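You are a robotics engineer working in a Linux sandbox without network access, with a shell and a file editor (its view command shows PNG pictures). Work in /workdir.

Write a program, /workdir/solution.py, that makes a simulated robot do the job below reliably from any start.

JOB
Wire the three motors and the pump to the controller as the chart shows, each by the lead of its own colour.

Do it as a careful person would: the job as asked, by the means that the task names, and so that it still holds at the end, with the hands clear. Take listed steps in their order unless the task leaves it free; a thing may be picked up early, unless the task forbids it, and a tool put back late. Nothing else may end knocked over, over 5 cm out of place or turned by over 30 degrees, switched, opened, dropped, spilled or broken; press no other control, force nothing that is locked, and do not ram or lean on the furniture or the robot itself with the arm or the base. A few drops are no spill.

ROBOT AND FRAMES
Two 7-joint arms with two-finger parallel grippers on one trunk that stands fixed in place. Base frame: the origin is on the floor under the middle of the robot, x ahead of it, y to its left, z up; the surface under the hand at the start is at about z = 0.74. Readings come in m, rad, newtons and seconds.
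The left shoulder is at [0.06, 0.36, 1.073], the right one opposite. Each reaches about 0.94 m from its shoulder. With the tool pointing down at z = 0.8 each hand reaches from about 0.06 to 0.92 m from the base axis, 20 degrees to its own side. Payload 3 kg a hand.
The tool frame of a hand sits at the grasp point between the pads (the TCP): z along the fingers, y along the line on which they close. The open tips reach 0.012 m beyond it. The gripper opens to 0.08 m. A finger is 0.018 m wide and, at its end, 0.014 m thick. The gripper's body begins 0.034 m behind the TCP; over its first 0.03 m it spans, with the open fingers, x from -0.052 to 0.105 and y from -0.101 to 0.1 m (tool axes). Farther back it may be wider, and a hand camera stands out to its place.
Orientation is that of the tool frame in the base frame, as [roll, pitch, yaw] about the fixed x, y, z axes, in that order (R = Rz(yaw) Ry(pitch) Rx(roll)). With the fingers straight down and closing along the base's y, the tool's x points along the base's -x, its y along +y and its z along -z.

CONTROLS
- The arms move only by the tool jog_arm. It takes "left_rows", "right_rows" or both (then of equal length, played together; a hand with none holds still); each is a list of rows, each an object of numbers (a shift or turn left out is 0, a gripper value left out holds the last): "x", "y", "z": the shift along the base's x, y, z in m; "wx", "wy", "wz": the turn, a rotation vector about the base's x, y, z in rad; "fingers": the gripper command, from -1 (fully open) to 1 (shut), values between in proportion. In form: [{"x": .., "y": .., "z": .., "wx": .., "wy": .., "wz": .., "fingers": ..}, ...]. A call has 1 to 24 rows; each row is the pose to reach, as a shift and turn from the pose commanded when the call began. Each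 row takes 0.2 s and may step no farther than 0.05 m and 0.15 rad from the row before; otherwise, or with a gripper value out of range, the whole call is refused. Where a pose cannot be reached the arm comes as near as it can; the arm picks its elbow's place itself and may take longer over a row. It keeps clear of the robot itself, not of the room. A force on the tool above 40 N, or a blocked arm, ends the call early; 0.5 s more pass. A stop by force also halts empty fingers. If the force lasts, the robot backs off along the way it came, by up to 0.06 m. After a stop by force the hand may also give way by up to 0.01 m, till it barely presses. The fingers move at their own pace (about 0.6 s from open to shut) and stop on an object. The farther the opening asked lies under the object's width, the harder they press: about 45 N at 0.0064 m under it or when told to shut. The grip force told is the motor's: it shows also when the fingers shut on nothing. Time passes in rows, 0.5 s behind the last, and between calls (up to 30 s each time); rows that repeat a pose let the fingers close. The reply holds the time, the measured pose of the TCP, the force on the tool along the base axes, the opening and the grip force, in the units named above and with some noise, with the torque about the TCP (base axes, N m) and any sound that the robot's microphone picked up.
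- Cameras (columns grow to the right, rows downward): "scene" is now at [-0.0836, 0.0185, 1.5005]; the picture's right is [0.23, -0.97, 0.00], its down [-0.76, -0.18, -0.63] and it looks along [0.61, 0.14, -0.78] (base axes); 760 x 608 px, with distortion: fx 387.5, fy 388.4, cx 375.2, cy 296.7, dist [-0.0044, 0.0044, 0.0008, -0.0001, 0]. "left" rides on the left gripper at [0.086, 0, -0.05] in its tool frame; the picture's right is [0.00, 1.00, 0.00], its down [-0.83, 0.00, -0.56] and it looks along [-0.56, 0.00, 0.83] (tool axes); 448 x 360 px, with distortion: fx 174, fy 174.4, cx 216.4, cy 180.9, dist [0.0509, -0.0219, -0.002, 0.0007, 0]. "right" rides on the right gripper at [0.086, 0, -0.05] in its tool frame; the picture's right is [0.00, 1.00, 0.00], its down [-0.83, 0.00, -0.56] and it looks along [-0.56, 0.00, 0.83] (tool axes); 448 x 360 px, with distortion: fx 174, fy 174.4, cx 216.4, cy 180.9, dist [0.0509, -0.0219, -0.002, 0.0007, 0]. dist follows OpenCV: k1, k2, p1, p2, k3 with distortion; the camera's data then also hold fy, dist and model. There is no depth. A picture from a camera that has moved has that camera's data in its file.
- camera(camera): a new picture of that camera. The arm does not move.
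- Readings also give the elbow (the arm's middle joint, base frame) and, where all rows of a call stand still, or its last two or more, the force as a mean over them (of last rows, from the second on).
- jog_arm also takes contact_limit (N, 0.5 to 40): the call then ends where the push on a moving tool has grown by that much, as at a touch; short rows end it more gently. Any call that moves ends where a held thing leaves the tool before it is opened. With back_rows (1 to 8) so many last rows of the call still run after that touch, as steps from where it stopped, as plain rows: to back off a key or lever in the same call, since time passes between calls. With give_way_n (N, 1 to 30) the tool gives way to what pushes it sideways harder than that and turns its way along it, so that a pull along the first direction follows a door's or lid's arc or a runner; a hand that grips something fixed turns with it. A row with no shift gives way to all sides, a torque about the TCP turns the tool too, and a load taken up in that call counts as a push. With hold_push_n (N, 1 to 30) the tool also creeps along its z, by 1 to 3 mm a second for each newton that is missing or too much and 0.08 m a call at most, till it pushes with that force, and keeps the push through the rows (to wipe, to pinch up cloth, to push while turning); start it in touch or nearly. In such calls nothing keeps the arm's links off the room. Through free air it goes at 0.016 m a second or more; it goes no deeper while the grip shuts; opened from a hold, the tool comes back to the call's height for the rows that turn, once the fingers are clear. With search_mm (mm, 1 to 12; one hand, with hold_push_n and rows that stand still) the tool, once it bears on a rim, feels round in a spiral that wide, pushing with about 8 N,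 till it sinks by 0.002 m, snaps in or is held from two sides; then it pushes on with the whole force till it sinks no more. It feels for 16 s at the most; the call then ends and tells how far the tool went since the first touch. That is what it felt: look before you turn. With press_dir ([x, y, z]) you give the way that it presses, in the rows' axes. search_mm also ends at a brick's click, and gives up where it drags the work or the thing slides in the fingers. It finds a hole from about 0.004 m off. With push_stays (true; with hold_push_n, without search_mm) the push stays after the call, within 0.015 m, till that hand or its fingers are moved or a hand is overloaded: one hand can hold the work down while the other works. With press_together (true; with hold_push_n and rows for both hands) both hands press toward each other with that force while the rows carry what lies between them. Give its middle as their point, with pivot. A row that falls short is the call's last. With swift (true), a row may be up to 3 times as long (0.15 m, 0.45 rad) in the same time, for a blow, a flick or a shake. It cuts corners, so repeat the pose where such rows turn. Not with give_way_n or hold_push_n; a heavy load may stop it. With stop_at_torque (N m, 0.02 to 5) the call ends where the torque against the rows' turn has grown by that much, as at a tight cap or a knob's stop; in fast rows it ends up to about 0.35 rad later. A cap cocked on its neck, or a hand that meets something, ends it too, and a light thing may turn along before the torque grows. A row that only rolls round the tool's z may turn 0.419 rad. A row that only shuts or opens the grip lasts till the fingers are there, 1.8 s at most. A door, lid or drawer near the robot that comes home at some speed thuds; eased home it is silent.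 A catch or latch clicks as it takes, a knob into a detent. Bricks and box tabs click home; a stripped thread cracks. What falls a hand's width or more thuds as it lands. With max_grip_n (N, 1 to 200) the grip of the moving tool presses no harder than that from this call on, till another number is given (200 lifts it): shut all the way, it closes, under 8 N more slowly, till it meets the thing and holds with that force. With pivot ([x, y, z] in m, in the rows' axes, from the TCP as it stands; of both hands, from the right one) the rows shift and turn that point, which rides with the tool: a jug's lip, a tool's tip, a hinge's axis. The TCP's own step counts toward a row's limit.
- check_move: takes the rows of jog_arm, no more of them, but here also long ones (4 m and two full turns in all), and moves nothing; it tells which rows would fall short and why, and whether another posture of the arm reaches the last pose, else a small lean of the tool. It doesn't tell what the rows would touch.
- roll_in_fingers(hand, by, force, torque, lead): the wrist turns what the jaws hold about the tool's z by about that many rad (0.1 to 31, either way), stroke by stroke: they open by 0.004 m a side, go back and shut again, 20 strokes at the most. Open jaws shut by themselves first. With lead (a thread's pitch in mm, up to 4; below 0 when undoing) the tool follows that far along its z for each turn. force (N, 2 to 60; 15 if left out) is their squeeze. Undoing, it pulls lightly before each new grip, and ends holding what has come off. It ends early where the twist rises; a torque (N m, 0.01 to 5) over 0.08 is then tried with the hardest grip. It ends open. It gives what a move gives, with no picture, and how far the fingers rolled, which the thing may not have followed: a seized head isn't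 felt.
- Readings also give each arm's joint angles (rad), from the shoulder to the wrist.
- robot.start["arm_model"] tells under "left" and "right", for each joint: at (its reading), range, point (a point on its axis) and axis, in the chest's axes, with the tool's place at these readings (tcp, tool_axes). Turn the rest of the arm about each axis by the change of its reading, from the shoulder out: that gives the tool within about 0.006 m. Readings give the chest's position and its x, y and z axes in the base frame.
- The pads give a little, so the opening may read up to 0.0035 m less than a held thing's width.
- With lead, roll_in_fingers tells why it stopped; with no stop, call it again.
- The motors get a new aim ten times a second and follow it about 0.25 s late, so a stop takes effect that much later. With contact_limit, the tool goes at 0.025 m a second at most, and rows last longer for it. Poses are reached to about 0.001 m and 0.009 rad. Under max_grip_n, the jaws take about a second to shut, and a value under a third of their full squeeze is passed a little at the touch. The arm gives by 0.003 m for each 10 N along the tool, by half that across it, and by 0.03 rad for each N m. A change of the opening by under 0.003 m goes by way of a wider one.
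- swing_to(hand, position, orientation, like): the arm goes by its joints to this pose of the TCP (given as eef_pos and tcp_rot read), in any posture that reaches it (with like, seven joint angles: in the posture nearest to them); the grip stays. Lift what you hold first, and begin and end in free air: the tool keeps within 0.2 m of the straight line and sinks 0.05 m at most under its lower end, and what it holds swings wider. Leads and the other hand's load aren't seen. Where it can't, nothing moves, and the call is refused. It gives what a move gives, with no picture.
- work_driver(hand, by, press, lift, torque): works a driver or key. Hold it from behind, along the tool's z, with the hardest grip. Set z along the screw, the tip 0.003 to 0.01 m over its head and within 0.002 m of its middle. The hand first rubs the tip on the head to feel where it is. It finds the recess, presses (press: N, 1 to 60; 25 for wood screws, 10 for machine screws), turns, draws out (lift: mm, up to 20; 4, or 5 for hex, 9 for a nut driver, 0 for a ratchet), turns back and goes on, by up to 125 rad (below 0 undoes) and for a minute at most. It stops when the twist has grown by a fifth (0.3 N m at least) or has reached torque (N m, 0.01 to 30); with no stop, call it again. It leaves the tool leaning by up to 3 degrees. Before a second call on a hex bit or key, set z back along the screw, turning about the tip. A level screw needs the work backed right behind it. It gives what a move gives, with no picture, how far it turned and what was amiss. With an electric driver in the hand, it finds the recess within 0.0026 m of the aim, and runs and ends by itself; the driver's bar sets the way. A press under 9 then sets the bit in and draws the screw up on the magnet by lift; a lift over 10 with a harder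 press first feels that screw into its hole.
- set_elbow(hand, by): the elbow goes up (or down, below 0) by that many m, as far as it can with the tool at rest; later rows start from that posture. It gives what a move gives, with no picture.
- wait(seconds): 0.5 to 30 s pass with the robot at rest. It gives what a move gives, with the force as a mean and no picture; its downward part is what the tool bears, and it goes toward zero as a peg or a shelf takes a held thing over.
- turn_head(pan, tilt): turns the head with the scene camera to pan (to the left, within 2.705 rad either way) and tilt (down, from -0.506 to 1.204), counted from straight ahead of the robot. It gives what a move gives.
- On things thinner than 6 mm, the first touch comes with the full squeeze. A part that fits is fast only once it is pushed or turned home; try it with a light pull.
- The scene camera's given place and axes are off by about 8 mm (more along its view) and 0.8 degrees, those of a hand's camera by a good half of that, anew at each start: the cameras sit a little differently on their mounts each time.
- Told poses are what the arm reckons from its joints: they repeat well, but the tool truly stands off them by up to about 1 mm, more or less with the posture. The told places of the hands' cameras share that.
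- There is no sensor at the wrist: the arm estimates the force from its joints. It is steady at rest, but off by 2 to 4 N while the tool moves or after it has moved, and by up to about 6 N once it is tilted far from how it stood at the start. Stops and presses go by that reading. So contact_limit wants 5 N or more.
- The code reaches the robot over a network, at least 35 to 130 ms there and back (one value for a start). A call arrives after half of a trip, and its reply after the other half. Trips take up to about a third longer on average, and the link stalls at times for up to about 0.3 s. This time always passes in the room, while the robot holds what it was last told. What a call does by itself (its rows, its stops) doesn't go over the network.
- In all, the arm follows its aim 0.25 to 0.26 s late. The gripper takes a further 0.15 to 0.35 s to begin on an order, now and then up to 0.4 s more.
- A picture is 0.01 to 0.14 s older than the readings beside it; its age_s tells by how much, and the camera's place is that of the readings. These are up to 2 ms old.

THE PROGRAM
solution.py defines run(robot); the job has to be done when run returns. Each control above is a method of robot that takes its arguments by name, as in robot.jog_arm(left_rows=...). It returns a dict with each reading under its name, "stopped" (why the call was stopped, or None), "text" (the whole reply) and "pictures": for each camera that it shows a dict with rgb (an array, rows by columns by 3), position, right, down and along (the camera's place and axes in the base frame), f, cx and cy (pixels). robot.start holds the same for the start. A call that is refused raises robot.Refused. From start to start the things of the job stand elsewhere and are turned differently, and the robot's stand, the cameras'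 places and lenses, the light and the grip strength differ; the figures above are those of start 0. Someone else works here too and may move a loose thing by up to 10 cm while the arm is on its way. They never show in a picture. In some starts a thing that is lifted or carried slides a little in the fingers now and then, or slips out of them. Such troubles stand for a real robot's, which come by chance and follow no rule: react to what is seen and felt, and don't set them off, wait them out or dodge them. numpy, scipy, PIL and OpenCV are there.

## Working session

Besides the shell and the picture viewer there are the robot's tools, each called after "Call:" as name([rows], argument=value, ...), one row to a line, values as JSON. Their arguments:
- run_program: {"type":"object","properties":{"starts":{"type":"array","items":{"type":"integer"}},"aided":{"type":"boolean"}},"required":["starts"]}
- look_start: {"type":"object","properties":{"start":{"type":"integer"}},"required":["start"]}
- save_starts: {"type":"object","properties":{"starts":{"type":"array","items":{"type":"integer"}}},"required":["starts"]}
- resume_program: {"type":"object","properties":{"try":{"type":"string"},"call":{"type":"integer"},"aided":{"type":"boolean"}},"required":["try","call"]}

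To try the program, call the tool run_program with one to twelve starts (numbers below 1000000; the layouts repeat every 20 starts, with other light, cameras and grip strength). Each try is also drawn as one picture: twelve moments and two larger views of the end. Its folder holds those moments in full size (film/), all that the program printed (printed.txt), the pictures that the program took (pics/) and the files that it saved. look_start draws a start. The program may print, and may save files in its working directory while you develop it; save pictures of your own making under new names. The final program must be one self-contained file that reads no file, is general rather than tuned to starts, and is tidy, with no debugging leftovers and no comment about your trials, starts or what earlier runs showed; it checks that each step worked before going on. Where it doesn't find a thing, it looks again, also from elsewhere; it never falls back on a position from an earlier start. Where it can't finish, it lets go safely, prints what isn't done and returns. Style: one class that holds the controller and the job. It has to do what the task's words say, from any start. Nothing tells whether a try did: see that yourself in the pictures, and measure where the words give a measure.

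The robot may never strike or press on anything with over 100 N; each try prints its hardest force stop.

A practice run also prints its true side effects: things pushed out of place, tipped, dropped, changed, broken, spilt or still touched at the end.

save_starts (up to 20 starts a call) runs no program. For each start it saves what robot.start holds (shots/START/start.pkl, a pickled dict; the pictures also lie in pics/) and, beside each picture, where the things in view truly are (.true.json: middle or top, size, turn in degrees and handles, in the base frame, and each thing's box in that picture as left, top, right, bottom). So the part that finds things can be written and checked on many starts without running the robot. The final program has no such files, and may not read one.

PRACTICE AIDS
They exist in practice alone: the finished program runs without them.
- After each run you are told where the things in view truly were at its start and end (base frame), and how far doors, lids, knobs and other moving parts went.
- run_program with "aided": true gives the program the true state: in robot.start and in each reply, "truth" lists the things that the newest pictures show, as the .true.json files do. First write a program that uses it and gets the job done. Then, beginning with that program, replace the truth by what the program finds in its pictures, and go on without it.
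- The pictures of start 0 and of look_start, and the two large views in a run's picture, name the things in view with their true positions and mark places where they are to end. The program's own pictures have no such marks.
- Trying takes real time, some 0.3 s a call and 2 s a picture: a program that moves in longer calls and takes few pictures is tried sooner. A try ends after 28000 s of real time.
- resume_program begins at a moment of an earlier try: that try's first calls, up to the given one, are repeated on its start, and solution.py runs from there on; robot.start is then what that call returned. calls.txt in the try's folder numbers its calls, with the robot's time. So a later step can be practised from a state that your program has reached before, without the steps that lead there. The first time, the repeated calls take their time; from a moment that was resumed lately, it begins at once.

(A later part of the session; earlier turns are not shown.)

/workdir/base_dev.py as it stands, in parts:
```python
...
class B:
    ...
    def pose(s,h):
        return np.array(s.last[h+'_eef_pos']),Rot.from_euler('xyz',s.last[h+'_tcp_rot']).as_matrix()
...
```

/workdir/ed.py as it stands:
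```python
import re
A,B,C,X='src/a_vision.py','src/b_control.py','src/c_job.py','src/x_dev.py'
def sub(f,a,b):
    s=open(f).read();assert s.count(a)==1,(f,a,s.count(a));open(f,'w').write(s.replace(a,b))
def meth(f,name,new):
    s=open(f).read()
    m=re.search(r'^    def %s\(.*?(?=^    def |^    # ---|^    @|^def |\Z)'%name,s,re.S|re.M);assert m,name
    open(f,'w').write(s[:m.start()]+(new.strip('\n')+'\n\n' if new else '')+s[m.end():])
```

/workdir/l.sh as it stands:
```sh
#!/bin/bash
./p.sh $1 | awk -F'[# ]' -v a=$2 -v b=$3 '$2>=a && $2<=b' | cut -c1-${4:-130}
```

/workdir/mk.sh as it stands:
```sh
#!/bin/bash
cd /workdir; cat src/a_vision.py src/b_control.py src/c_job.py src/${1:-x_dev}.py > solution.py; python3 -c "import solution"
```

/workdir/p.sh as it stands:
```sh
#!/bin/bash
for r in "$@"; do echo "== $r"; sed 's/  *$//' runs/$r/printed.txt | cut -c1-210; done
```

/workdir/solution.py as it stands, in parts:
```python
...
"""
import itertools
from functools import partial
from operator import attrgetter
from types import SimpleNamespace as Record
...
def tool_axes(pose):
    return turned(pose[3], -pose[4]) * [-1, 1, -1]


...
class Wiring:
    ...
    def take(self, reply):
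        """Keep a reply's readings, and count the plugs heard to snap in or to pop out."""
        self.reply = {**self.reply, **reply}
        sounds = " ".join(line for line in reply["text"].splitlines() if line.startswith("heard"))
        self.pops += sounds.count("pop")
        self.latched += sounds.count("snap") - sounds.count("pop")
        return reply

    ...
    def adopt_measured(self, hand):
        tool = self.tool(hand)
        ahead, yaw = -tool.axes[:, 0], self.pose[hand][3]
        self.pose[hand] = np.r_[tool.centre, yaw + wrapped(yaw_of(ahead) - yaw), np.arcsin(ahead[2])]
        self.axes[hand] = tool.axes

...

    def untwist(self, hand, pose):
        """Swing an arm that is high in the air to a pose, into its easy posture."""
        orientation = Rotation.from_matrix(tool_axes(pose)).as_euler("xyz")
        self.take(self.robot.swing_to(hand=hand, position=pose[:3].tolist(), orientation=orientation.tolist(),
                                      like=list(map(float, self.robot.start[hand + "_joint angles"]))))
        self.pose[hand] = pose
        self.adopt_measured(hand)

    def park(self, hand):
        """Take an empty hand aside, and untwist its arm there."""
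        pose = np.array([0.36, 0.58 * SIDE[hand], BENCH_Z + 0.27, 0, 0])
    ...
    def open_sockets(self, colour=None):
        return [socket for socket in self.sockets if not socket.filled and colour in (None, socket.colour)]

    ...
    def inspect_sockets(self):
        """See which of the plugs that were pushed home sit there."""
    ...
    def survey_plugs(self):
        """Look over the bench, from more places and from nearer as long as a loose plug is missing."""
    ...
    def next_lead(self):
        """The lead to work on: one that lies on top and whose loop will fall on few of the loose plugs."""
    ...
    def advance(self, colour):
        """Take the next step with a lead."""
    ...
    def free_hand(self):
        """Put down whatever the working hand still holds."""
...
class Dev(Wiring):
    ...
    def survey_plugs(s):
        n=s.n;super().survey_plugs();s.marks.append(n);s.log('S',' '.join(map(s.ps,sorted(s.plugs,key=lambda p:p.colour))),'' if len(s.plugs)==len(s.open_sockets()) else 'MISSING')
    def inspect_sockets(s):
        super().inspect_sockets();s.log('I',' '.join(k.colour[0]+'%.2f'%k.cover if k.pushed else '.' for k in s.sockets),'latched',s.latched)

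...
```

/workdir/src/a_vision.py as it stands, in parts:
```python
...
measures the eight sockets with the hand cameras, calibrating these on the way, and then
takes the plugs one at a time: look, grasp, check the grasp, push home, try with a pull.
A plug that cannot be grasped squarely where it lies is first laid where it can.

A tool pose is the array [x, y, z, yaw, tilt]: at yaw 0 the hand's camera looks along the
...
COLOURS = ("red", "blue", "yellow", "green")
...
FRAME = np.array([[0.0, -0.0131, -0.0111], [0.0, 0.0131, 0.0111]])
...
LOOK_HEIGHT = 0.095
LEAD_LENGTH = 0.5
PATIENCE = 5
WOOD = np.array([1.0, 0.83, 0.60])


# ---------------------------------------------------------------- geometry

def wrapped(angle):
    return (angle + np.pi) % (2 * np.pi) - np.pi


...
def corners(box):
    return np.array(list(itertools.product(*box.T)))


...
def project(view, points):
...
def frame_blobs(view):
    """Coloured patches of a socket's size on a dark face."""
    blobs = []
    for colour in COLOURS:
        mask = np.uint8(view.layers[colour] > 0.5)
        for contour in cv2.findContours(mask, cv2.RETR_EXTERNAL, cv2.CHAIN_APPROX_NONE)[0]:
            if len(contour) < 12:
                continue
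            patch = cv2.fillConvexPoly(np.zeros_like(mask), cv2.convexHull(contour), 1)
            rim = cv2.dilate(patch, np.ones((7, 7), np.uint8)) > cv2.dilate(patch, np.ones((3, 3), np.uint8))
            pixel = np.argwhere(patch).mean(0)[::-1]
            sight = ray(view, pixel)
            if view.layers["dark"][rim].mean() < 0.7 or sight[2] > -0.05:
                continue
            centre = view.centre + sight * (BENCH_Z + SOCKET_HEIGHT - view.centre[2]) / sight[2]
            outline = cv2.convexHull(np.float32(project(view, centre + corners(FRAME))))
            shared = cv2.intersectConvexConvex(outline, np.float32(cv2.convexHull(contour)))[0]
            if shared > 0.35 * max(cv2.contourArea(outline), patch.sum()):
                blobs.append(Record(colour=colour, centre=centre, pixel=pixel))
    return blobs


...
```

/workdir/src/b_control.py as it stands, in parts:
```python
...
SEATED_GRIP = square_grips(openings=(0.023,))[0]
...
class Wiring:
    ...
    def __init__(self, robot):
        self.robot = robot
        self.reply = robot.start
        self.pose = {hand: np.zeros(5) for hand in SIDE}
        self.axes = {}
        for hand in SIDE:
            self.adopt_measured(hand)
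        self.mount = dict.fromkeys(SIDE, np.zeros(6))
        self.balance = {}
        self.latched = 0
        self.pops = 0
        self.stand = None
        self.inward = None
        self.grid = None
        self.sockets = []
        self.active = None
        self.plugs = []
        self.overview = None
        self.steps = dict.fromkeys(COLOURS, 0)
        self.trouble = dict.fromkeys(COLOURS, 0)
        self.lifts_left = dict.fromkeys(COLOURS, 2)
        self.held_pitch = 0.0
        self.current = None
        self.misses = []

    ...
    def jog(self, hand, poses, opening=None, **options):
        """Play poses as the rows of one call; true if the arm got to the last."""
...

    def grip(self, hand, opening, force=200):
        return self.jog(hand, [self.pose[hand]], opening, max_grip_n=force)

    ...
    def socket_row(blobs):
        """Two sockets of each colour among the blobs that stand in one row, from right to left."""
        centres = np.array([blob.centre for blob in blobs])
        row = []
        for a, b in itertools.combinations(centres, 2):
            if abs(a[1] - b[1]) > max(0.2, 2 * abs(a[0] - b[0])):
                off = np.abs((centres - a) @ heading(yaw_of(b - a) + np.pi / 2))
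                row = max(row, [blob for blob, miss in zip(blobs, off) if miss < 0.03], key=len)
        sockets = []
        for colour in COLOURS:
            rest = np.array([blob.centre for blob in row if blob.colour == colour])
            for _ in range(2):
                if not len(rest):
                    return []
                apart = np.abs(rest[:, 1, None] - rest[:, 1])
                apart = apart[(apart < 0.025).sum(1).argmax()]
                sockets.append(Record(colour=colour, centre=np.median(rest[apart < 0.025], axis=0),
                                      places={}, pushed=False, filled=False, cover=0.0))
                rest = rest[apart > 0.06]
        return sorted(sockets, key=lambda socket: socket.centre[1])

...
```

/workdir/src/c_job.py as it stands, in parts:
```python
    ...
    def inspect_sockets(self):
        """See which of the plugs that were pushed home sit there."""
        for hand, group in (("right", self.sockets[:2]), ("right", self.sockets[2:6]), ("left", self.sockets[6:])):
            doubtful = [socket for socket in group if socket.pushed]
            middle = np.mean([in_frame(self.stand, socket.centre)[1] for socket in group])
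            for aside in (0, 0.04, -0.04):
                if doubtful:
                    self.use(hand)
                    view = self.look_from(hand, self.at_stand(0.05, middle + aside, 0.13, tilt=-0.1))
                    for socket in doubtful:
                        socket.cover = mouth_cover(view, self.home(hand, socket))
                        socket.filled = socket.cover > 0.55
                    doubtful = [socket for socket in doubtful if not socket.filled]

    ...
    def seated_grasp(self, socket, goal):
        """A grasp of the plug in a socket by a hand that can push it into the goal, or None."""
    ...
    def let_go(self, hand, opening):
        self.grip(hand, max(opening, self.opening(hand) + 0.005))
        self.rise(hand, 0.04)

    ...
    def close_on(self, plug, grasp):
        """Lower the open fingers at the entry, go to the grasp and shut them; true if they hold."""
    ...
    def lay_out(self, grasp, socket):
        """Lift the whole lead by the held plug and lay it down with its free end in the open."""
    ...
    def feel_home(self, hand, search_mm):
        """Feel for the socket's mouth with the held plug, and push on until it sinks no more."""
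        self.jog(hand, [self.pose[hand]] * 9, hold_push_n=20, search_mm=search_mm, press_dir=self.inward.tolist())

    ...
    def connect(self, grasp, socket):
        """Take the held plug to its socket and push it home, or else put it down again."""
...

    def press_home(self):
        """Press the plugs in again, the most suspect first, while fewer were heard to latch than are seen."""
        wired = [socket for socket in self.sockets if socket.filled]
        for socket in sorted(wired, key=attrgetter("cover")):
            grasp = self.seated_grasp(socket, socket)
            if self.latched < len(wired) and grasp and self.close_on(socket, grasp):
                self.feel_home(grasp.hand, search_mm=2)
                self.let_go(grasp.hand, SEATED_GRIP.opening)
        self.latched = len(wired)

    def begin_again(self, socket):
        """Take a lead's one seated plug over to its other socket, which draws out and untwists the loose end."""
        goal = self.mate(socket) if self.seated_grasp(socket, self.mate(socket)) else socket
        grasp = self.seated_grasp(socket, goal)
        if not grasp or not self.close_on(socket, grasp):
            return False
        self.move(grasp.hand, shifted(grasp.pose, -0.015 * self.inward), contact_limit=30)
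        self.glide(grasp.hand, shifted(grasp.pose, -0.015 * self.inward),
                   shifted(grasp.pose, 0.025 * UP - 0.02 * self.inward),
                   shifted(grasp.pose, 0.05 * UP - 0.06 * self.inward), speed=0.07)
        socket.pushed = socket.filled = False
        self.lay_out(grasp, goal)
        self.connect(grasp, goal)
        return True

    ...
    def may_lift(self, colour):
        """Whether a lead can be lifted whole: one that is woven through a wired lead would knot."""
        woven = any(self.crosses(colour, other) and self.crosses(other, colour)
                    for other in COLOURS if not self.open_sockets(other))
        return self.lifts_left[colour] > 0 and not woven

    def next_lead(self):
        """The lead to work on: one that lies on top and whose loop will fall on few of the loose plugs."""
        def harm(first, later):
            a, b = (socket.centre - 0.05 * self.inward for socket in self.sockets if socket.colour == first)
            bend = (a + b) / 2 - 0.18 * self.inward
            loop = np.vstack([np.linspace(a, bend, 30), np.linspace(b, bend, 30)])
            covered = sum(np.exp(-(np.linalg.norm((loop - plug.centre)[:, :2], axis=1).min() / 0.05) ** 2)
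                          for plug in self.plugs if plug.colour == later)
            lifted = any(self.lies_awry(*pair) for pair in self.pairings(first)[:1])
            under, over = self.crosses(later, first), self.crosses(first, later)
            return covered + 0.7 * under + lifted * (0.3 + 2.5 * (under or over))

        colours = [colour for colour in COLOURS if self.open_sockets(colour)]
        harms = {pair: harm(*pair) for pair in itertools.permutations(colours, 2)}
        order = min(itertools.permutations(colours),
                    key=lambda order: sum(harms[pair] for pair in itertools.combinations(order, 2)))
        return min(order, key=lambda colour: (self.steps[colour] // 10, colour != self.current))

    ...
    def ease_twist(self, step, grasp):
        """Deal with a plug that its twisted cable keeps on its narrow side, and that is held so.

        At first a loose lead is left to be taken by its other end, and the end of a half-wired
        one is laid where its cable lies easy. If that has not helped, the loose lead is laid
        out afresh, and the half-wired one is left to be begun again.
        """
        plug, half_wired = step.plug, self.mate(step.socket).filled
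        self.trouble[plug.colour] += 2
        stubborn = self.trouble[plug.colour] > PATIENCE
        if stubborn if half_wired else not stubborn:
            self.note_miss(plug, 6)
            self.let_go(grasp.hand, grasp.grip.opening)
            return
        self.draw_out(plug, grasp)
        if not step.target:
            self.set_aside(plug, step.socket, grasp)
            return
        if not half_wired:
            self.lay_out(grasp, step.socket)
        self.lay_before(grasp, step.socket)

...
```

```bash
cd /workdir && cp -r src src_026 && cat > /tmp/e.py <<'EOF'
from ed import *
sub(A,'''takes the plugs one at a time: look, grasp, check the grasp, push home, try with a pull.
A plug that cannot be grasped squarely where it lies is first laid where it can.
''','''takes the plugs one at a time: look, grasp, check the grasp, push home until it snaps.
A plug that cannot be grasped squarely where it lies is first laid where it can. At the
end every socket is inspected, and a plug that does not look seated is pressed in again.
''')
sub(A,'''LEAD_LENGTH = 0.5
PATIENCE = 5
WOOD = np.array([1.0, 0.83, 0.60])
''','''LEAD_LENGTH = 0.5
WOOD = np.array([1.0, 0.83, 0.60])

# Limits on the work with any one lead.
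PATIENCE = 5  # fruitless steps before stronger measures are taken
STEPS_PER_TURN = 10  # steps before the other leads get their turn
STEPS_PER_INSPECTION = 6
MOST_STEPS = 20
MOST_LIFTS = 3
''')
sub(A,'''            outline = cv2.convexHull(np.float32(project(view, centre + corners(FRAME))))
            shared = cv2.intersectConvexConvex(outline, np.float32(cv2.convexHull(contour)))[0]
            if shared > 0.35 * max(cv2.contourArea(outline), patch.sum()):''','''            expected = cv2.convexHull(np.float32(project(view, centre + corners(FRAME))))
            shared = cv2.intersectConvexConvex(expected, np.float32(cv2.convexHull(contour)))[0]
            if shared > 0.35 * max(cv2.contourArea(expected), patch.sum()):''')
sub(B,'''                apart = np.abs(rest[:, 1, None] - rest[:, 1])
                apart = apart[(apart < 0.025).sum(1).argmax()]
                sockets.append(Record(colour=colour, centre=np.median(rest[apart < 0.025], axis=0),
                                      places={}, pushed=False, filled=False, cover=0.0))
                rest = rest[apart > 0.06]''','''                gaps = np.abs(rest[:, 1, None] - rest[:, 1])
                gaps = gaps[(gaps < 0.025).sum(1).argmax()]
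                sockets.append(Record(colour=colour, centre=np.median(rest[gaps < 0.025], axis=0),
                                      places={}, pushed=False, filled=False, cover=0.0))
                rest = rest[gaps > 0.06]''')
sub(B,"self.lifts_left = dict.fromkeys(COLOURS, 2)","self.lifts_left = dict.fromkeys(COLOURS, MOST_LIFTS)")
sub(B,'''    def grip(self, hand, opening, force=200):
        return self.jog(hand, [self.pose[hand]], opening, max_grip_n=force)''','''    def grip(self, hand, opening):
        return self.jog(hand, [self.pose[hand]], opening)''')
sub(C,"socket.filled = socket.cover > 0.55","socket.filled = socket.cover > 0.75")
meth(C,'press_home','''
    def press_home(self):
        """Feel for each plug that does not look seated, and press it in again if it is there.

        While fewer plugs were heard to latch than are seen, the others are pressed as well.
        """
        def seated():
            return sum(socket.filled for socket in self.sockets)

        for socket in sorted((socket for socket in self.sockets if socket.pushed), key=attrgetter("cover")):
            grasp = self.seated_grasp(socket, socket)
            if (not socket.filled or self.latched < seated()) and grasp and self.close_on(socket, grasp):
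                self.feel_home(grasp.hand, search_mm=2)
                self.let_go(grasp.hand, SEATED_GRIP.opening)
                socket.filled = True
        self.latched = seated()
''')
sub(C,'''        self.lay_out(grasp, goal)
        self.connect(grasp, goal)''','''        if self.may_lift(socket.colour):
            self.lay_out(grasp, goal)
        self.connect(grasp, goal)''')
sub(C,'''        stubborn = self.trouble[plug.colour] > PATIENCE
        if stubborn if half_wired else not stubborn:''','''        stubborn = self.trouble[plug.colour] > PATIENCE
        if stubborn == half_wired:''')
sub(C,'''        if not half_wired:
            self.lay_out(grasp, step.socket)''','''        if not half_wired and self.may_lift(plug.colour):
            self.lay_out(grasp, step.socket)''')
sub(C,"self.steps[colour] // 10","self.steps[colour] // STEPS_PER_TURN")
EOF
python3 - <<'EOF'
import sys; sys.path.insert(0,'/workdir')
exec(open('/tmp/e.py').read())
EOF
grep -rn "max_grip_n" src/*.py; grep -rh "REFUSED" runs/0*/printed.txt | cut -c1-260 | sort | uniq | head -20
```

```text
(no output)
```

```bash
cd /workdir && python3 - <<'EOF'
from ed import *
meth(C,'wire','''
    def work(self):
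        """Take a step with the lead whose turn it is, and inspect the sockets if there is reason to."""
        pops = self.pops
        self.survey_plugs()
        self.advance(self.next_lead())
        if self.pops > pops or self.steps[self.current] % STEPS_PER_INSPECTION == 0 or not self.open_sockets():
            self.inspect_sockets()
            self.press_home()

    def wire(self):
        """Work until every lead is wired or given up."""
        for _ in range(len(COLOURS) * MOST_STEPS):
            try:
                self.work()
            except self.robot.Refused:
                self.free_hand()
            if all(self.steps[socket.colour] >= MOST_STEPS for socket in self.open_sockets()):
                break
''')
meth(B,'untwist','''
    def untwist(self, hand, pose):
        """Swing an arm that is high in the air to a pose, into its easy posture, if the robot can."""
        orientation = Rotation.from_matrix(tool_axes(pose)).as_euler("xyz")
        with suppress(self.robot.Refused):
            self.take(self.robot.swing_to(hand=hand, position=pose[:3].tolist(), orientation=orientation.tolist(),
                                          like=list(map(float, self.robot.start[hand + "_joint angles"]))))
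            self.pose[hand] = pose
            self.adopt_measured(hand)
''')
sub(A,"import itertools\n","import itertools\nfrom contextlib import suppress\n")
EOF
./mk.sh; awk 'length>120{print FILENAME": "FNR}' src/[abc]_*.py; python3 -m pyflakes solution.py 2>&1 | head
```

```text
python3.13: No module named pyflakes
```

Call:
run_program(starts=[115,135,155,100,110,108,107,119,111,104,112,120])

```text
start 115: the program ran to its end; ended at 1231 s after 695 calls; force stops 0; side effects: none; picture: runs/027_start115/film.png
truly, at the start (base frame, m): red lead middle [0.5, 0.264, 0.743]; red plug middle [0.472, 0.129, 0.747], turned -173.0 degrees; red plug middle [0.519, 0.118, 0.747], turned 178.0 degrees; blue lead middle [0.566, -0.084, 0.742]; blue plug middle [0.596, 0.057, 0.747], turned -15.0 degrees; blue plug middle [0.635, 0.038, 0.747], turned -18.0 degrees; yellow lead middle [0.466, 0.324, 0.744]; yellow plug middle [0.537, 0.205, 0.749], turned -139.0 degrees; yellow plug middle [0.574, 0.223, 0.747], turned -144.0 degrees; green lead middle [0.501, -0.153, 0.743]; green plug middle [0.491, -0.01, 0.747], turned 1.0 degrees; green plug middle [0.513, -0.013, 0.747], turned 2.0 degrees
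truly, at the end (base frame, m): red lead middle [0.604, 0.208, 0.769]; red plug middle [0.665, 0.13, 0.784], turned -96.0 degrees; red plug middle [0.667, 0.398, 0.785], turned -81.0 degrees; blue lead middle [0.541, 0.169, 0.756]; blue plug middle [0.668, 0.29, 0.785], turned -90.0 degrees; blue plug middle [0.667, 0.056, 0.786], turned -90.0 degrees; yellow lead middle [0.595, 0.069, 0.772]; yellow plug middle [0.668, 0.164, 0.785], turned 91.0 degrees; yellow plug middle [0.668, -0.07, 0.785], turned -90.0 degrees; green lead middle [0.546, -0.042, 0.757]; green plug middle [0.665, 0.093, 0.783], turned -93.0 degrees; green plug middle [0.668, -0.18, 0.785], turned -91.0 degrees

start 135: the program ran to its end; ended at 1439 s after 828 calls; force stops 1, the hardest at 40 N; side effects: none; picture: runs/027_start135/film.png
truly, at the start (base frame, m): red lead middle [0.5, 0.264, 0.743]; red plug middle [0.472, 0.129, 0.747], turned -173.0 degrees; red plug middle [0.519, 0.118, 0.747], turned 178.0 degrees; blue lead middle [0.566, -0.084, 0.742]; blue plug middle [0.596, 0.057, 0.747], turned -15.0 degrees; blue plug middle [0.635, 0.038, 0.747], turned -18.0 degrees; yellow lead middle [0.466, 0.324, 0.744]; yellow plug middle [0.537, 0.205, 0.749], turned -139.0 degrees; yellow plug middle [0.574, 0.223, 0.747], turned -144.0 degrees; green lead middle [0.501, -0.153, 0.743]; green plug middle [0.491, -0.01, 0.747], turned 1.0 degrees; green plug middle [0.513, -0.013, 0.747], turned 2.0 degrees
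truly, at the end (base frame, m): red lead middle [0.609, 0.24, 0.766]; red plug middle [0.668, 0.4, 0.785], turned 91.0 degrees; red plug middle [0.667, 0.129, 0.785], turned -94.0 degrees; blue lead middle [0.55, 0.197, 0.758]; blue plug middle [0.668, 0.29, 0.785], turned -90.0 degrees; blue plug middle [0.668, 0.057, 0.785], turned -92.0 degrees; yellow lead middle [0.581, 0.034, 0.761]; yellow plug middle [0.535, 0.171, 0.76], turned -81.0 degrees; yellow plug middle [0.667, -0.069, 0.785], turned 85.0 degrees; green lead middle [0.547, -0.048, 0.756]; green plug middle [0.667, 0.091, 0.784], turned -86.0 degrees; green plug middle [0.668, -0.18, 0.785], turned -90.0 degrees

start 155: the program ran to its end; ended at 1538 s after 901 calls; force stops 0; side effects: none; picture: runs/027_start155/film.png
truly, at the start (base frame, m): red lead middle [0.5, 0.264, 0.743]; red plug middle [0.472, 0.129, 0.747], turned -173.0 degrees; red plug middle [0.519, 0.118, 0.747], turned 178.0 degrees; blue lead middle [0.566, -0.084, 0.742]; blue plug middle [0.596, 0.057, 0.747], turned -15.0 degrees; blue plug middle [0.635, 0.038, 0.747], turned -18.0 degrees; yellow lead middle [0.466, 0.324, 0.744]; yellow plug middle [0.537, 0.205, 0.749], turned -139.0 degrees; yellow plug middle [0.574, 0.223, 0.747], turned -144.0 degrees; green lead middle [0.501, -0.153, 0.743]; green plug middle [0.491, -0.01, 0.747], turned 1.0 degrees; green plug middle [0.513, -0.013, 0.747], turned 2.0 degrees; wiring chart middle [0.947, 0.058, 0.873], turned -100.0 degrees
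truly, at the end (base frame, m): red lead middle [0.523, 0.182, 0.76]; red plug middle [0.653, 0.079, 0.749], turned -62.0 degrees; red plug middle [0.427, 0.127, 0.749], turned 162.0 degrees; blue lead middle [0.557, 0.146, 0.76]; blue plug middle [0.668, 0.056, 0.785], turned -91.0 degrees; blue plug middle [0.668, 0.29, 0.785], turned -90.0 degrees; yellow lead middle [0.578, 0.1, 0.764]; yellow plug middle [0.668, -0.07, 0.785], turned -90.0 degrees; yellow plug middle [0.666, 0.163, 0.783], turned 92.0 degrees; green lead middle [0.547, -0.047, 0.756]; green plug middle [0.667, 0.092, 0.784], turned -88.0 degrees; green plug middle [0.668, -0.179, 0.785], turned -91.0 degrees

start 100: the program ran to its end; ended at 1200 s after 709 calls; force stops 0; side effects: none; picture: runs/027_start100/film.png
truly, at the start (base frame, m): red lead middle [0.493, 0.387, 0.743]; red plug middle [0.436, 0.263, 0.747], turned 170.0 degrees; red plug middle [0.464, 0.244, 0.748], turned 154.0 degrees; blue lead middle [0.591, -0.154, 0.742]; blue plug middle [0.543, -0.019, 0.747], turned 11.0 degrees; blue plug middle [0.587, -0.011, 0.747], turned 11.0 degrees; yellow lead middle [0.548, 0.271, 0.743]; yellow plug middle [0.61, 0.141, 0.747], turned -148.0 degrees; yellow plug middle [0.645, 0.168, 0.747], turned -145.0 degrees; green lead middle [0.41, 0.005, 0.741]; green plug middle [0.465, 0.137, 0.747], turned -32.0 degrees; green plug middle [0.503, 0.114, 0.747], turned -32.0 degrees
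truly, at the end (base frame, m): red lead middle [0.61, 0.203, 0.782]; red plug middle [0.668, 0.128, 0.785], turned -88.0 degrees; red plug middle [0.668, 0.399, 0.785], turned -88.0 degrees; blue lead middle [0.609, 0.138, 0.776]; blue plug middle [0.667, 0.057, 0.784], turned 87.0 degrees; blue plug middle [0.668, 0.29, 0.785], turned -89.0 degrees; yellow lead middle [0.566, 0.044, 0.774]; yellow plug middle [0.668, -0.07, 0.785], turned -90.0 degrees; yellow plug middle [0.667, 0.165, 0.785], turned -94.0 degrees; green lead middle [0.547, -0.043, 0.758]; green plug middle [0.668, 0.092, 0.785], turned -90.0 degrees; green plug middle [0.668, -0.179, 0.785], turned -92.0 degrees

start 110: the program ran to its end; ended at 1128 s after 620 calls; force stops 0; side effects: none; picture: runs/027_start110/film.png
truly, at the start (base frame, m): red lead middle [0.64, 0.197, 0.743]; red plug middle [0.555, 0.077, 0.747], turned 151.0 degrees; red plug middle [0.597, 0.065, 0.747], turned 155.0 degrees; blue lead middle [0.741, -0.228, 0.742]; blue plug middle [0.684, -0.107, 0.747], turned 32.0 degrees; blue plug middle [0.721, -0.083, 0.747], turned 32.0 degrees; yellow lead middle [0.698, 0.137, 0.743]; yellow plug middle [0.662, 0.0, 0.747], turned 173.0 degrees; yellow plug middle [0.705, -0.007, 0.747], turned 173.0 degrees; green lead middle [0.601, -0.214, 0.742]; green plug middle [0.581, -0.073, 0.747], turned -1.0 degrees; green plug middle [0.625, -0.073, 0.747], turned -1.0 degrees
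truly, at the end (base frame, m): red lead middle [0.679, 0.129, 0.775]; red plug middle [0.767, 0.028, 0.784], turned -91.0 degrees; red plug middle [0.768, 0.3, 0.785], turned -90.0 degrees; blue lead middle [0.665, 0.025, 0.762]; blue plug middle [0.768, 0.19, 0.784], turned -90.0 degrees; blue plug middle [0.768, -0.044, 0.785], turned -90.0 degrees; yellow lead middle [0.691, -0.021, 0.765]; yellow plug middle [0.768, -0.17, 0.785], turned -90.0 degrees; yellow plug middle [0.768, 0.064, 0.785], turned -90.0 degrees; green lead middle [0.646, -0.143, 0.756]; green plug middle [0.767, -0.008, 0.783], turned -90.0 degrees; green plug middle [0.768, -0.28, 0.785], turned -91.0 degrees

start 108: the program ran to its end; ended at 1294 s after 769 calls; force stops 0; side effects: none; picture: runs/027_start108/film.png
truly, at the start (base frame, m): red lead middle [0.493, 0.288, 0.743]; red plug middle [0.406, 0.175, 0.747], turned 151.0 degrees; red plug middle [0.445, 0.153, 0.747], turned 151.0 degrees; blue lead middle [0.528, -0.069, 0.742]; blue plug middle [0.557, 0.071, 0.747], turned -20.0 degrees; blue plug middle [0.598, 0.055, 0.747], turned -21.0 degrees; yellow lead middle [0.562, 0.362, 0.743]; yellow plug middle [0.557, 0.22, 0.747], turned -177.0 degrees; yellow plug middle [0.6, 0.223, 0.747], turned -173.0 degrees; green lead middle [0.436, -0.159, 0.742]; green plug middle [0.432, -0.016, 0.747], turned -7.0 degrees; green plug middle [0.476, -0.021, 0.747], turned -7.0 degrees
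truly, at the end (base frame, m): red lead middle [0.496, 0.207, 0.756]; red plug middle [0.618, 0.128, 0.785], turned -91.0 degrees; red plug middle [0.486, 0.322, 0.751], turned 142.0 degrees; blue lead middle [0.509, 0.174, 0.757]; blue plug middle [0.617, 0.289, 0.784], turned -85.0 degrees; blue plug middle [0.617, 0.057, 0.784], turned -94.0 degrees; yellow lead middle [0.534, 0.083, 0.763]; yellow plug middle [0.618, -0.07, 0.785], turned -91.0 degrees; yellow plug middle [0.617, 0.164, 0.785], turned -91.0 degrees; green lead middle [0.495, -0.046, 0.759]; green plug middle [0.617, 0.091, 0.784], turned -87.0 degrees; green plug middle [0.618, -0.18, 0.785], turned -91.0 degrees

start 107: the program ran to its end; ended at 1319 s after 760 calls; force stops 0; side effects: none; picture: runs/027_start107/film.png
truly, at the start (base frame, m): red lead middle [0.563, 0.371, 0.744]; red plug middle [0.482, 0.251, 0.747], turned 155.0 degrees; red plug middle [0.522, 0.236, 0.748], turned 150.0 degrees; blue lead middle [0.533, -0.137, 0.742]; blue plug middle [0.564, 0.006, 0.747], turned -34.0 degrees; blue plug middle [0.601, -0.018, 0.747], turned -34.0 degrees; yellow lead middle [0.529, 0.237, 0.742]; yellow plug middle [0.547, 0.095, 0.747], turned -164.0 degrees; yellow plug middle [0.589, 0.107, 0.747], turned -164.0 degrees; green lead middle [0.443, -0.223, 0.742]; green plug middle [0.468, -0.082, 0.747], turned -19.0 degrees; green plug middle [0.509, -0.096, 0.747], turned -19.0 degrees
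truly, at the end (base frame, m): red lead middle [0.587, 0.236, 0.742]; red plug middle [0.433, 0.228, 0.747], turned 108.0 degrees; red plug middle [0.506, 0.098, 0.747], turned 129.0 degrees; blue lead middle [0.542, 0.114, 0.754]; blue plug middle [0.667, 0.24, 0.784], turned -91.0 degrees; blue plug middle [0.668, 0.006, 0.785], turned -90.0 degrees; yellow lead middle [0.54, -0.005, 0.759]; yellow plug middle [0.668, -0.12, 0.785], turned -90.0 degrees; yellow plug middle [0.668, 0.114, 0.785], turned -90.0 degrees; green lead middle [0.547, -0.096, 0.757]; green plug middle [0.668, 0.042, 0.785], turned -90.0 degrees; green plug middle [0.668, -0.23, 0.785], turned -90.0 degrees

start 119: the program ran to its end; ended at 858 s after 482 calls; force stops 0; side effects: none; picture: runs/027_start119/film.png
truly, at the start (base frame, m): red lead middle [0.522, 0.223, 0.742]; red plug middle [0.454, 0.097, 0.747], turned 160.0 degrees; red plug middle [0.496, 0.082, 0.747], turned 160.0 degrees; blue lead middle [0.624, -0.187, 0.742]; blue plug middle [0.57, -0.061, 0.747], turned 27.0 degrees; blue plug middle [0.609, -0.041, 0.747], turned 27.0 degrees; yellow lead middle [0.661, 0.158, 0.769]; yellow plug middle [0.586, 0.044, 0.747], turned 160.0 degrees; yellow plug middle [0.628, 0.029, 0.747], turned 160.0 degrees; green lead middle [0.415, -0.124, 0.742]; green plug middle [0.439, 0.017, 0.747], turned -19.0 degrees; green plug middle [0.481, 0.003, 0.747], turned -19.0 degrees
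truly, at the end (base frame, m): red lead middle [0.546, 0.165, 0.759]; red plug middle [0.667, 0.029, 0.786], turned -92.0 degrees; red plug middle [0.668, 0.3, 0.785], turned -89.0 degrees; blue lead middle [0.569, 0.016, 0.763]; blue plug middle [0.668, 0.19, 0.785], turned -90.0 degrees; blue plug middle [0.667, -0.045, 0.785], turned -87.0 degrees; yellow lead middle [0.585, -0.075, 0.769]; yellow plug middle [0.668, 0.064, 0.785], turned -89.0 degrees; yellow plug middle [0.668, -0.17, 0.785], turned -90.0 degrees; green lead middle [0.574, -0.11, 0.763]; green plug middle [0.668, -0.008, 0.785], turned -90.0 degrees; green plug middle [0.668, -0.28, 0.785], turned -91.0 degrees

start 111: the program ran to its end; ended at 619 s after 343 calls; force stops 0; side effects: none; picture: runs/027_start111/film.png
truly, at the start (base frame, m): red lead middle [0.368, 0.267, 0.742]; red plug middle [0.36, 0.124, 0.747], turned -174.0 degrees; red plug middle [0.404, 0.129, 0.747], turned -174.0 degrees; blue lead middle [0.419, -0.137, 0.742]; blue plug middle [0.457, 0.001, 0.747], turned -24.0 degrees; blue plug middle [0.497, -0.017, 0.747], turned -24.0 degrees; yellow lead middle [0.432, 0.352, 0.742]; yellow plug middle [0.474, 0.215, 0.747], turned -154.0 degrees; yellow plug middle [0.513, 0.234, 0.747], turned -154.0 degrees; green lead middle [0.471, -0.07, 0.747]; green plug middle [0.451, 0.069, 0.747], turned -4.0 degrees; green plug middle [0.495, 0.065, 0.747], turned -4.0 degrees
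truly, at the end (base frame, m): red lead middle [0.446, 0.263, 0.759]; red plug middle [0.568, 0.128, 0.785], turned -90.0 degrees; red plug middle [0.568, 0.4, 0.785], turned -89.0 degrees; blue lead middle [0.437, 0.171, 0.762]; blue plug middle [0.566, 0.288, 0.786], turned -85.0 degrees; blue plug middle [0.567, 0.058, 0.785], turned -95.0 degrees; yellow lead middle [0.441, 0.038, 0.759]; yellow plug middle [0.568, -0.07, 0.785], turned -90.0 degrees; yellow plug middle [0.568, 0.164, 0.786], turned -90.0 degrees; green lead middle [0.473, -0.045, 0.762]; green plug middle [0.568, -0.18, 0.785], turned -91.0 degrees; green plug middle [0.568, 0.092, 0.785], turned -89.0 degrees

start 104: the program ran to its end; ended at 514 s after 293 calls; force stops 0; side effects: none; picture: runs/027_start104/film.png
truly, at the start (base frame, m): red lead middle [0.411, 0.21, 0.742]; red plug middle [0.399, 0.067, 0.747], turned -176.0 degrees; red plug middle [0.443, 0.071, 0.747], turned -176.0 degrees; blue lead middle [0.551, -0.102, 0.742]; blue plug middle [0.536, 0.041, 0.747], turned -3.0 degrees; blue plug middle [0.58, 0.038, 0.747], turned -3.0 degrees; yellow lead middle [0.578, 0.304, 0.742]; yellow plug middle [0.514, 0.183, 0.747], turned 148.0 degrees; yellow plug middle [0.552, 0.16, 0.747], turned 148.0 degrees; green lead middle [0.483, -0.168, 0.742]; green plug middle [0.419, -0.04, 0.747], turned 19.0 degrees; green plug middle [0.461, -0.026, 0.747], turned 19.0 degrees
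truly, at the end (base frame, m): red lead middle [0.497, 0.213, 0.758]; red plug middle [0.618, 0.077, 0.785], turned -88.0 degrees; red plug middle [0.618, 0.35, 0.785], turned -89.0 degrees; blue lead middle [0.499, 0.09, 0.759]; blue plug middle [0.618, 0.24, 0.785], turned -89.0 degrees; blue plug middle [0.617, 0.006, 0.785], turned -89.0 degrees; yellow lead middle [0.497, 0.014, 0.761]; yellow plug middle [0.618, -0.12, 0.785], turned -90.0 degrees; yellow plug middle [0.618, 0.114, 0.786], turned -90.0 degrees; green lead middle [0.496, -0.094, 0.76]; green plug middle [0.618, 0.042, 0.785], turned -90.0 degrees; green plug middle [0.618, -0.23, 0.785], turned -91.0 degrees

start 112: the program ran to its end; ended at 581 s after 287 calls; force stops 0; side effects: none; picture: runs/027_start112/film.png
truly, at the start (base frame, m): red lead middle [0.317, 0.286, 0.742]; red plug middle [0.369, 0.153, 0.747], turned -150.0 degrees; red plug middle [0.407, 0.175, 0.747], turned -150.0 degrees; blue lead middle [0.412, -0.198, 0.742]; blue plug middle [0.459, -0.063, 0.747], turned -28.0 degrees; blue plug middle [0.498, -0.084, 0.747], turned -28.0 degrees; yellow lead middle [0.445, 0.206, 0.742]; yellow plug middle [0.438, 0.063, 0.747], turned -174.0 degrees; yellow plug middle [0.482, 0.068, 0.747], turned -174.0 degrees; green lead middle [0.384, -0.124, 0.743]; green plug middle [0.416, -0.002, 0.747], turned 3.0 degrees; green plug middle [0.46, 0.001, 0.747], turned 3.0 degrees
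truly, at the end (base frame, m): red lead middle [0.447, 0.165, 0.757]; red plug middle [0.568, 0.028, 0.785], turned -90.0 degrees; red plug middle [0.568, 0.3, 0.785], turned -89.0 degrees; blue lead middle [0.44, 0.075, 0.759]; blue plug middle [0.568, 0.19, 0.785], turned -90.0 degrees; blue plug middle [0.568, -0.044, 0.785], turned -90.0 degrees; yellow lead middle [0.44, -0.054, 0.757]; yellow plug middle [0.568, -0.17, 0.785], turned -90.0 degrees; yellow plug middle [0.568, 0.064, 0.785], turned -89.0 degrees; green lead middle [0.446, -0.126, 0.759]; green plug middle [0.568, -0.008, 0.785], turned -90.0 degrees; green plug middle [0.568, -0.28, 0.785], turned -91.0 degrees

start 120: the program ran to its end; ended at 1498 s after 845 calls; force stops 0; side effects: none; picture: runs/027_start120/film.png
truly, at the start (base frame, m): red lead middle [0.493, 0.387, 0.743]; red plug middle [0.436, 0.263, 0.747], turned 170.0 degrees; red plug middle [0.464, 0.244, 0.748], turned 154.0 degrees; blue lead middle [0.591, -0.154, 0.742]; blue plug middle [0.543, -0.019, 0.747], turned 11.0 degrees; blue plug middle [0.587, -0.011, 0.747], turned 11.0 degrees; yellow lead middle [0.548, 0.271, 0.743]; yellow plug middle [0.61, 0.141, 0.747], turned -148.0 degrees; yellow plug middle [0.645, 0.168, 0.747], turned -145.0 degrees; green lead middle [0.41, 0.005, 0.741]; green plug middle [0.465, 0.137, 0.747], turned -32.0 degrees; green plug middle [0.503, 0.114, 0.747], turned -32.0 degrees
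truly, at the end (base frame, m): red lead middle [0.578, 0.222, 0.763]; red plug middle [0.667, 0.129, 0.783], turned -94.0 degrees; red plug middle [0.668, 0.399, 0.785], turned -89.0 degrees; blue lead middle [0.55, 0.16, 0.756]; blue plug middle [0.667, 0.289, 0.784], turned -88.0 degrees; blue plug middle [0.668, 0.056, 0.785], turned -89.0 degrees; yellow lead middle [0.561, 0.092, 0.762]; yellow plug middle [0.668, -0.07, 0.785], turned -91.0 degrees; yellow plug middle [0.668, 0.164, 0.785], turned -91.0 degrees; green lead middle [0.556, -0.04, 0.758]; green plug middle [0.668, 0.092, 0.784], turned -90.0 degrees; green plug middle [0.668, -0.18, 0.785], turned -90.0 degrees
```

```bash
cd /workdir; ./l.sh 027_start108 0 2000 150 | grep -v SWING
```

```text
== 027_start108
#41 stand [0.63  0.109 0.74 ] 0.41 L-R [-3.1 -0.  -0.4]
#43 S b(75,-39)66 b(34,-55)68 g(156,-130)84 g(200,-124)82 r(187,45)-120 r(225,66)-122 y(31,114)-82 y(74,111)-90
#48  grasp r L t0 ti0.18 c0.0 (184,48) 17.3
#56   UNSOUND f0.71[-6.4 -0.9 1.1 0] (82,325,79)
#56  lay (105,270)
#65 S b(75,-39)66 b(34,-55)68 g(200,-125)82 g(156,-130)84 r(221,74)-128 r(111,264)16 y(31,114)-82 y(73,110)-88
#71  grasp r L t0 s-0.30 ti0.05 fl5 op24 c5.5 e-10 (113,253) 13.4
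#82 S b(75,-39)66 b(34,-55)68 g(156,-131)84 g(200,-125)82 r(219,74)-130 r(101,252)14 y(31,113)-80 y(72,106)-92
#89  grasp r L t0 ti0.18 c0.0 (217,78) 17.3
#91  layout (190,210)
#106   push [-1.0 -0.1 0.8] f0.74[-4.7 -0.9 0.1 -0] q -0.5 0.6
#112 S b(75,-39)66 b(34,-55)68 g(200,-125)84 g(156,-131)84 r(184,193)152 y(144,167)72 y(29,111)-30
#121  grasp r L t180 ti-0.30 c0.8 (176,189) FAILED 21.1
#127 S b(75,-39)66 b(35,-54)66 g(200,-124)82 g(156,-130)84 r(184,193)154 y(144,167)72 y(29,111)-30
#135  grasp r L t180 ti-0.30 c3.8 (177,188) FAILED 21.4
#139 S b(75,-39)66 b(34,-55)68 g(200,-124)84 g(156,-130)82 r(185,192)154 y(144,167)70 y(29,111)-30
#143    ~ touch  (185,189,29)
#147  grasp r L t90 ti0.00 fl11 op38 c2.6 (186,189) FAILED -1.0
#152 I . . . . r1.07 . . . latched 1
#158 S b(72,-40)66 b(30,-55)68 g(197,-125)82 g(153,-131)80 r(178,193)154 y(26,112)-32 y(137,167)68/1.01
#166  grasp r L t180 ti-0.30 c6.8 (175,187) FAILED 21.1
#170 S b(75,-39)66 b(34,-55)68 g(156,-130)84 g(200,-124)82 r(183,191)154 y(29,111)-30 y(141,166)68
#180  grasp r L t90 s-0.70 ti0.00 op52 c4.4 (188,192) 33.8
#182  lay (152,245)
#195 S b(34,-55)68 b(75,-39)66 g(157,-131)84 g(201,-125)82 r(146,244)148 y(33,114)-24 y(105,208)52/1.03
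#195  UNPLUG red
#198  grasp r L t0 ti0.18 op23 c0.0 (19,18) 17.3
#199    ~ None ['heard: pop'] (33,18,54)
#200  layout (170,-22)
#213   push [0.2 -0.1 -0.0] f0.72[-0.9 -1.1 0.0 0] q -0.1 0.2
#219 I . . . . . . . r1.19 latched 1
#223 S b(75,-39)66 b(34,-55)68 g(200,-125)82 g(156,-130)84 r(186,9)-46 y(198,53)-106 y(25,120)20
#232  grasp r L t0 ti0.05 fl5 c2.2 (187,10) FAILED 21.4
#235 S b(34,-55)68 b(75,-39)66 g(156,-130)84 g(200,-124)82 r(188,8)-46 y(201,53)-106 y(25,120)20
#242  grasp b L t90 ti-0.30 fl10 op38 c2.3 (75,-39) 22.8
#243  lay (216,-36)
#257 S b(216,-36)104 b(34,-54)66 g(157,-131)82 g(201,-125)82 r(189,11)-40 y(201,53)-106 y(25,119)16
#266  grasp b L t180 ti-0.30 c0.8 (214,-43) 17.3
#270  layout (150,-54)
#284   push [-1.1 0.4 -4.1] f0.81[-2.4 -0.1 0.5 17] q -0.7 -0.5
#291 S b(123,-56)-66 g(156,-130)82 g(200,-124)82 r(192,6)-34 y(207,49)-110 y(25,120)20
#299  grasp b L t0 s0.17 ti0.18 c1.5 (124,-55) 17.3
#303   UNSOUND f0.63[-5.7 -1.1 1.4 18] (82,-19,78)
#303  lay (123,-134)
#311 S b(115,-137)-46 g(156,-130)84 g(200,-124)82 r(192,6)-34 y(207,49)-116 y(25,120)18
#318  grasp b L t0 ti0.18 c0.0 (119,-133) 17.3
#329   push [-0.4 0.2 0.7] f0.70[-1.4 -0.7 -0.5 0] q -0.8 1.0
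#333 S g(156,-130)82 g(200,-124)82 r(193,5)-34 y(25,120)22 y(208,50)-116
#343  grasp g R t0 ti0.18 c0.0 (154,-135) 17.3
#353   push [1.0 0.0 0.1] f0.75[3.1 -0.8 0.2 -1] q -0.4 0.6
#358 S g(197,-129)66 r(190,4)-34 y(22,119)20 y(204,50)-114
#367  grasp g R t0 ti0.18 c0.0 (200,-134) 17.3
#379   push [0.8 0.8 -2.9] f0.61[2.0 -0.9 -1.0 8] q -0.1 -0.3
#387 S r(189,5)-34 y(204,50)-114 y(21,120)18
#394  grasp y R t180 ti-0.30 fl5 c3.4 (202,56) 17.0
#396  NOLIFT 3
#402   push [0.1 -0.3 -0.4] f0.89[2.0 -1.2 -0.9 4] q 0.3 -1.1
#413 S r(207,-31)-108 y(32,123)30/1.10
#421  grasp y R t180 s-0.30 ti-0.65 c6.5 (38,119) 17.3
#424   UNSOUND f0.97[1.5 -1.6 -0.4 5] (38,119,72)
#424  lay (125,192)
#439 S r(209,-37)-108 y(119,191)96
#446  grasp y R t0 s-0.30 ti0.30 fl5 op24 c8.5 (119,184) 17.3
#454   UNSOUND f0.48 SNAG[2.2 -0.7 0.9 25] (84,19,82)
#454  lay (149,94)
#461 S r(205,-62)-114 y(115,141)38
#469  grasp y R t0 ti0.30 fl5 c2.9 (120,138) 17.3
#479   push FAILED [-19.8 5.7 9.4] f0.58[2.1 -1.2 -2.7 15] q -0.5 -0.2
#487   push FAILED [-19.3 0.6 -5.6] f0.62[0.9 -1.0 -2.2 15] q -0.5 -0.2
#487  lay (126,74)
#496 S r(197,-75)-90 y(116,80)12
#501  grasp y R t0 ti0.18 c0.0 (120,79) 17.3
#508   push [-1.3 0.1 1.2] f0.57[-2.9 -1.1 0.6 0] q -0.2 0.1
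#512 S r(189,-75)-98
#520  grasp r L t0 ti0.18 c0.0 (192,-71) 17.3
#527   UNSOUND f0.86[-7.6 -0.9 3.3 9] (84,53,78)
#527  lay (125,58)
#539 S r(127,5)40/1.07
#545  grasp r L t0 ti0.18 fl5 c3.3 (132,14) 13.7
#546  lay (125,78)
#566 I g1.36 y1.09 b1.49 g1.38 . y1.12 b1.38 r1.14 latched 7
#576 S r(139,52)28/1.03
#576  UNPLUG red
#580  grasp r L t0 ti0.18 op23 c0.0 (17,290) 17.0
#581    ~ None ['heard: pop'] (33,290,54)
#584  NOLIFT 1
#589   push [-1.2 -0.1 1.1] f0.79[-0.4 -0.8 -0.5 -0] q -0.6 0.7
#604 I g1.36 y1.15 b1.51 g1.44 r1.26 y1.19 b1.28 . latched 7
#614 S r(151,39)36/1.07
#621  grasp r L t0 ti0.05 fl5 c1.7 (153,44) 13.4
#624  lay (144,250)
#632 S r(146,216)16
#637  grasp r L t0 ti0.18 c0.0 (148,211) 13.4
#644 S r(145,213)10
#644  UNPLUG red
#649  grasp r L t0 ti0.18 op23 c0.0 (19,18) 17.3
#650    ~ None ['heard: pop'] (33,18,53)
#651  NOLIFT 1
#658   push [0.5 -0.4 0.2] f0.74[-0.4 -1.2 0.9 1] q 0.1 -0.2
#673 I g1.35 y1.12 b1.53 g1.39 . y1.17 b1.43 r1.15 latched 7
#675 S r(162,165)18
#682  grasp r L t0 ti0.05 fl5 c2.4 (164,160) 13.4
#683  lay (164,-2)
#693 S r(164,6)40
#700  grasp r L t0 ti0.05 fl5 c2.1 (164,5) 13.4
#714 I g1.42 y1.13 b1.50 g1.43 . y1.12 b1.37 r1.14 latched 7
#720 S r(165,2)44
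#720  UNPLUG red
#723  grasp r L t0 ti0.18 op23 c0.0 (17,290) 17.3
#724    ~ None ['heard: pop'] (32,290,55)
#725  NOLIFT 1
#730   push [-1.2 -0.5 0.9] f0.82[-0.1 -1.0 -0.5 -0] q -0.1 -0.1
#746 I g1.40 y1.12 b1.59 g1.63 r1.27 y1.23 b1.32 . latched 7
#752 S r(166,3)44
#759  grasp r L t0 ti0.05 fl5 c1.8 (167,6) 13.2
#762  lay (144,250)
#769 end
```

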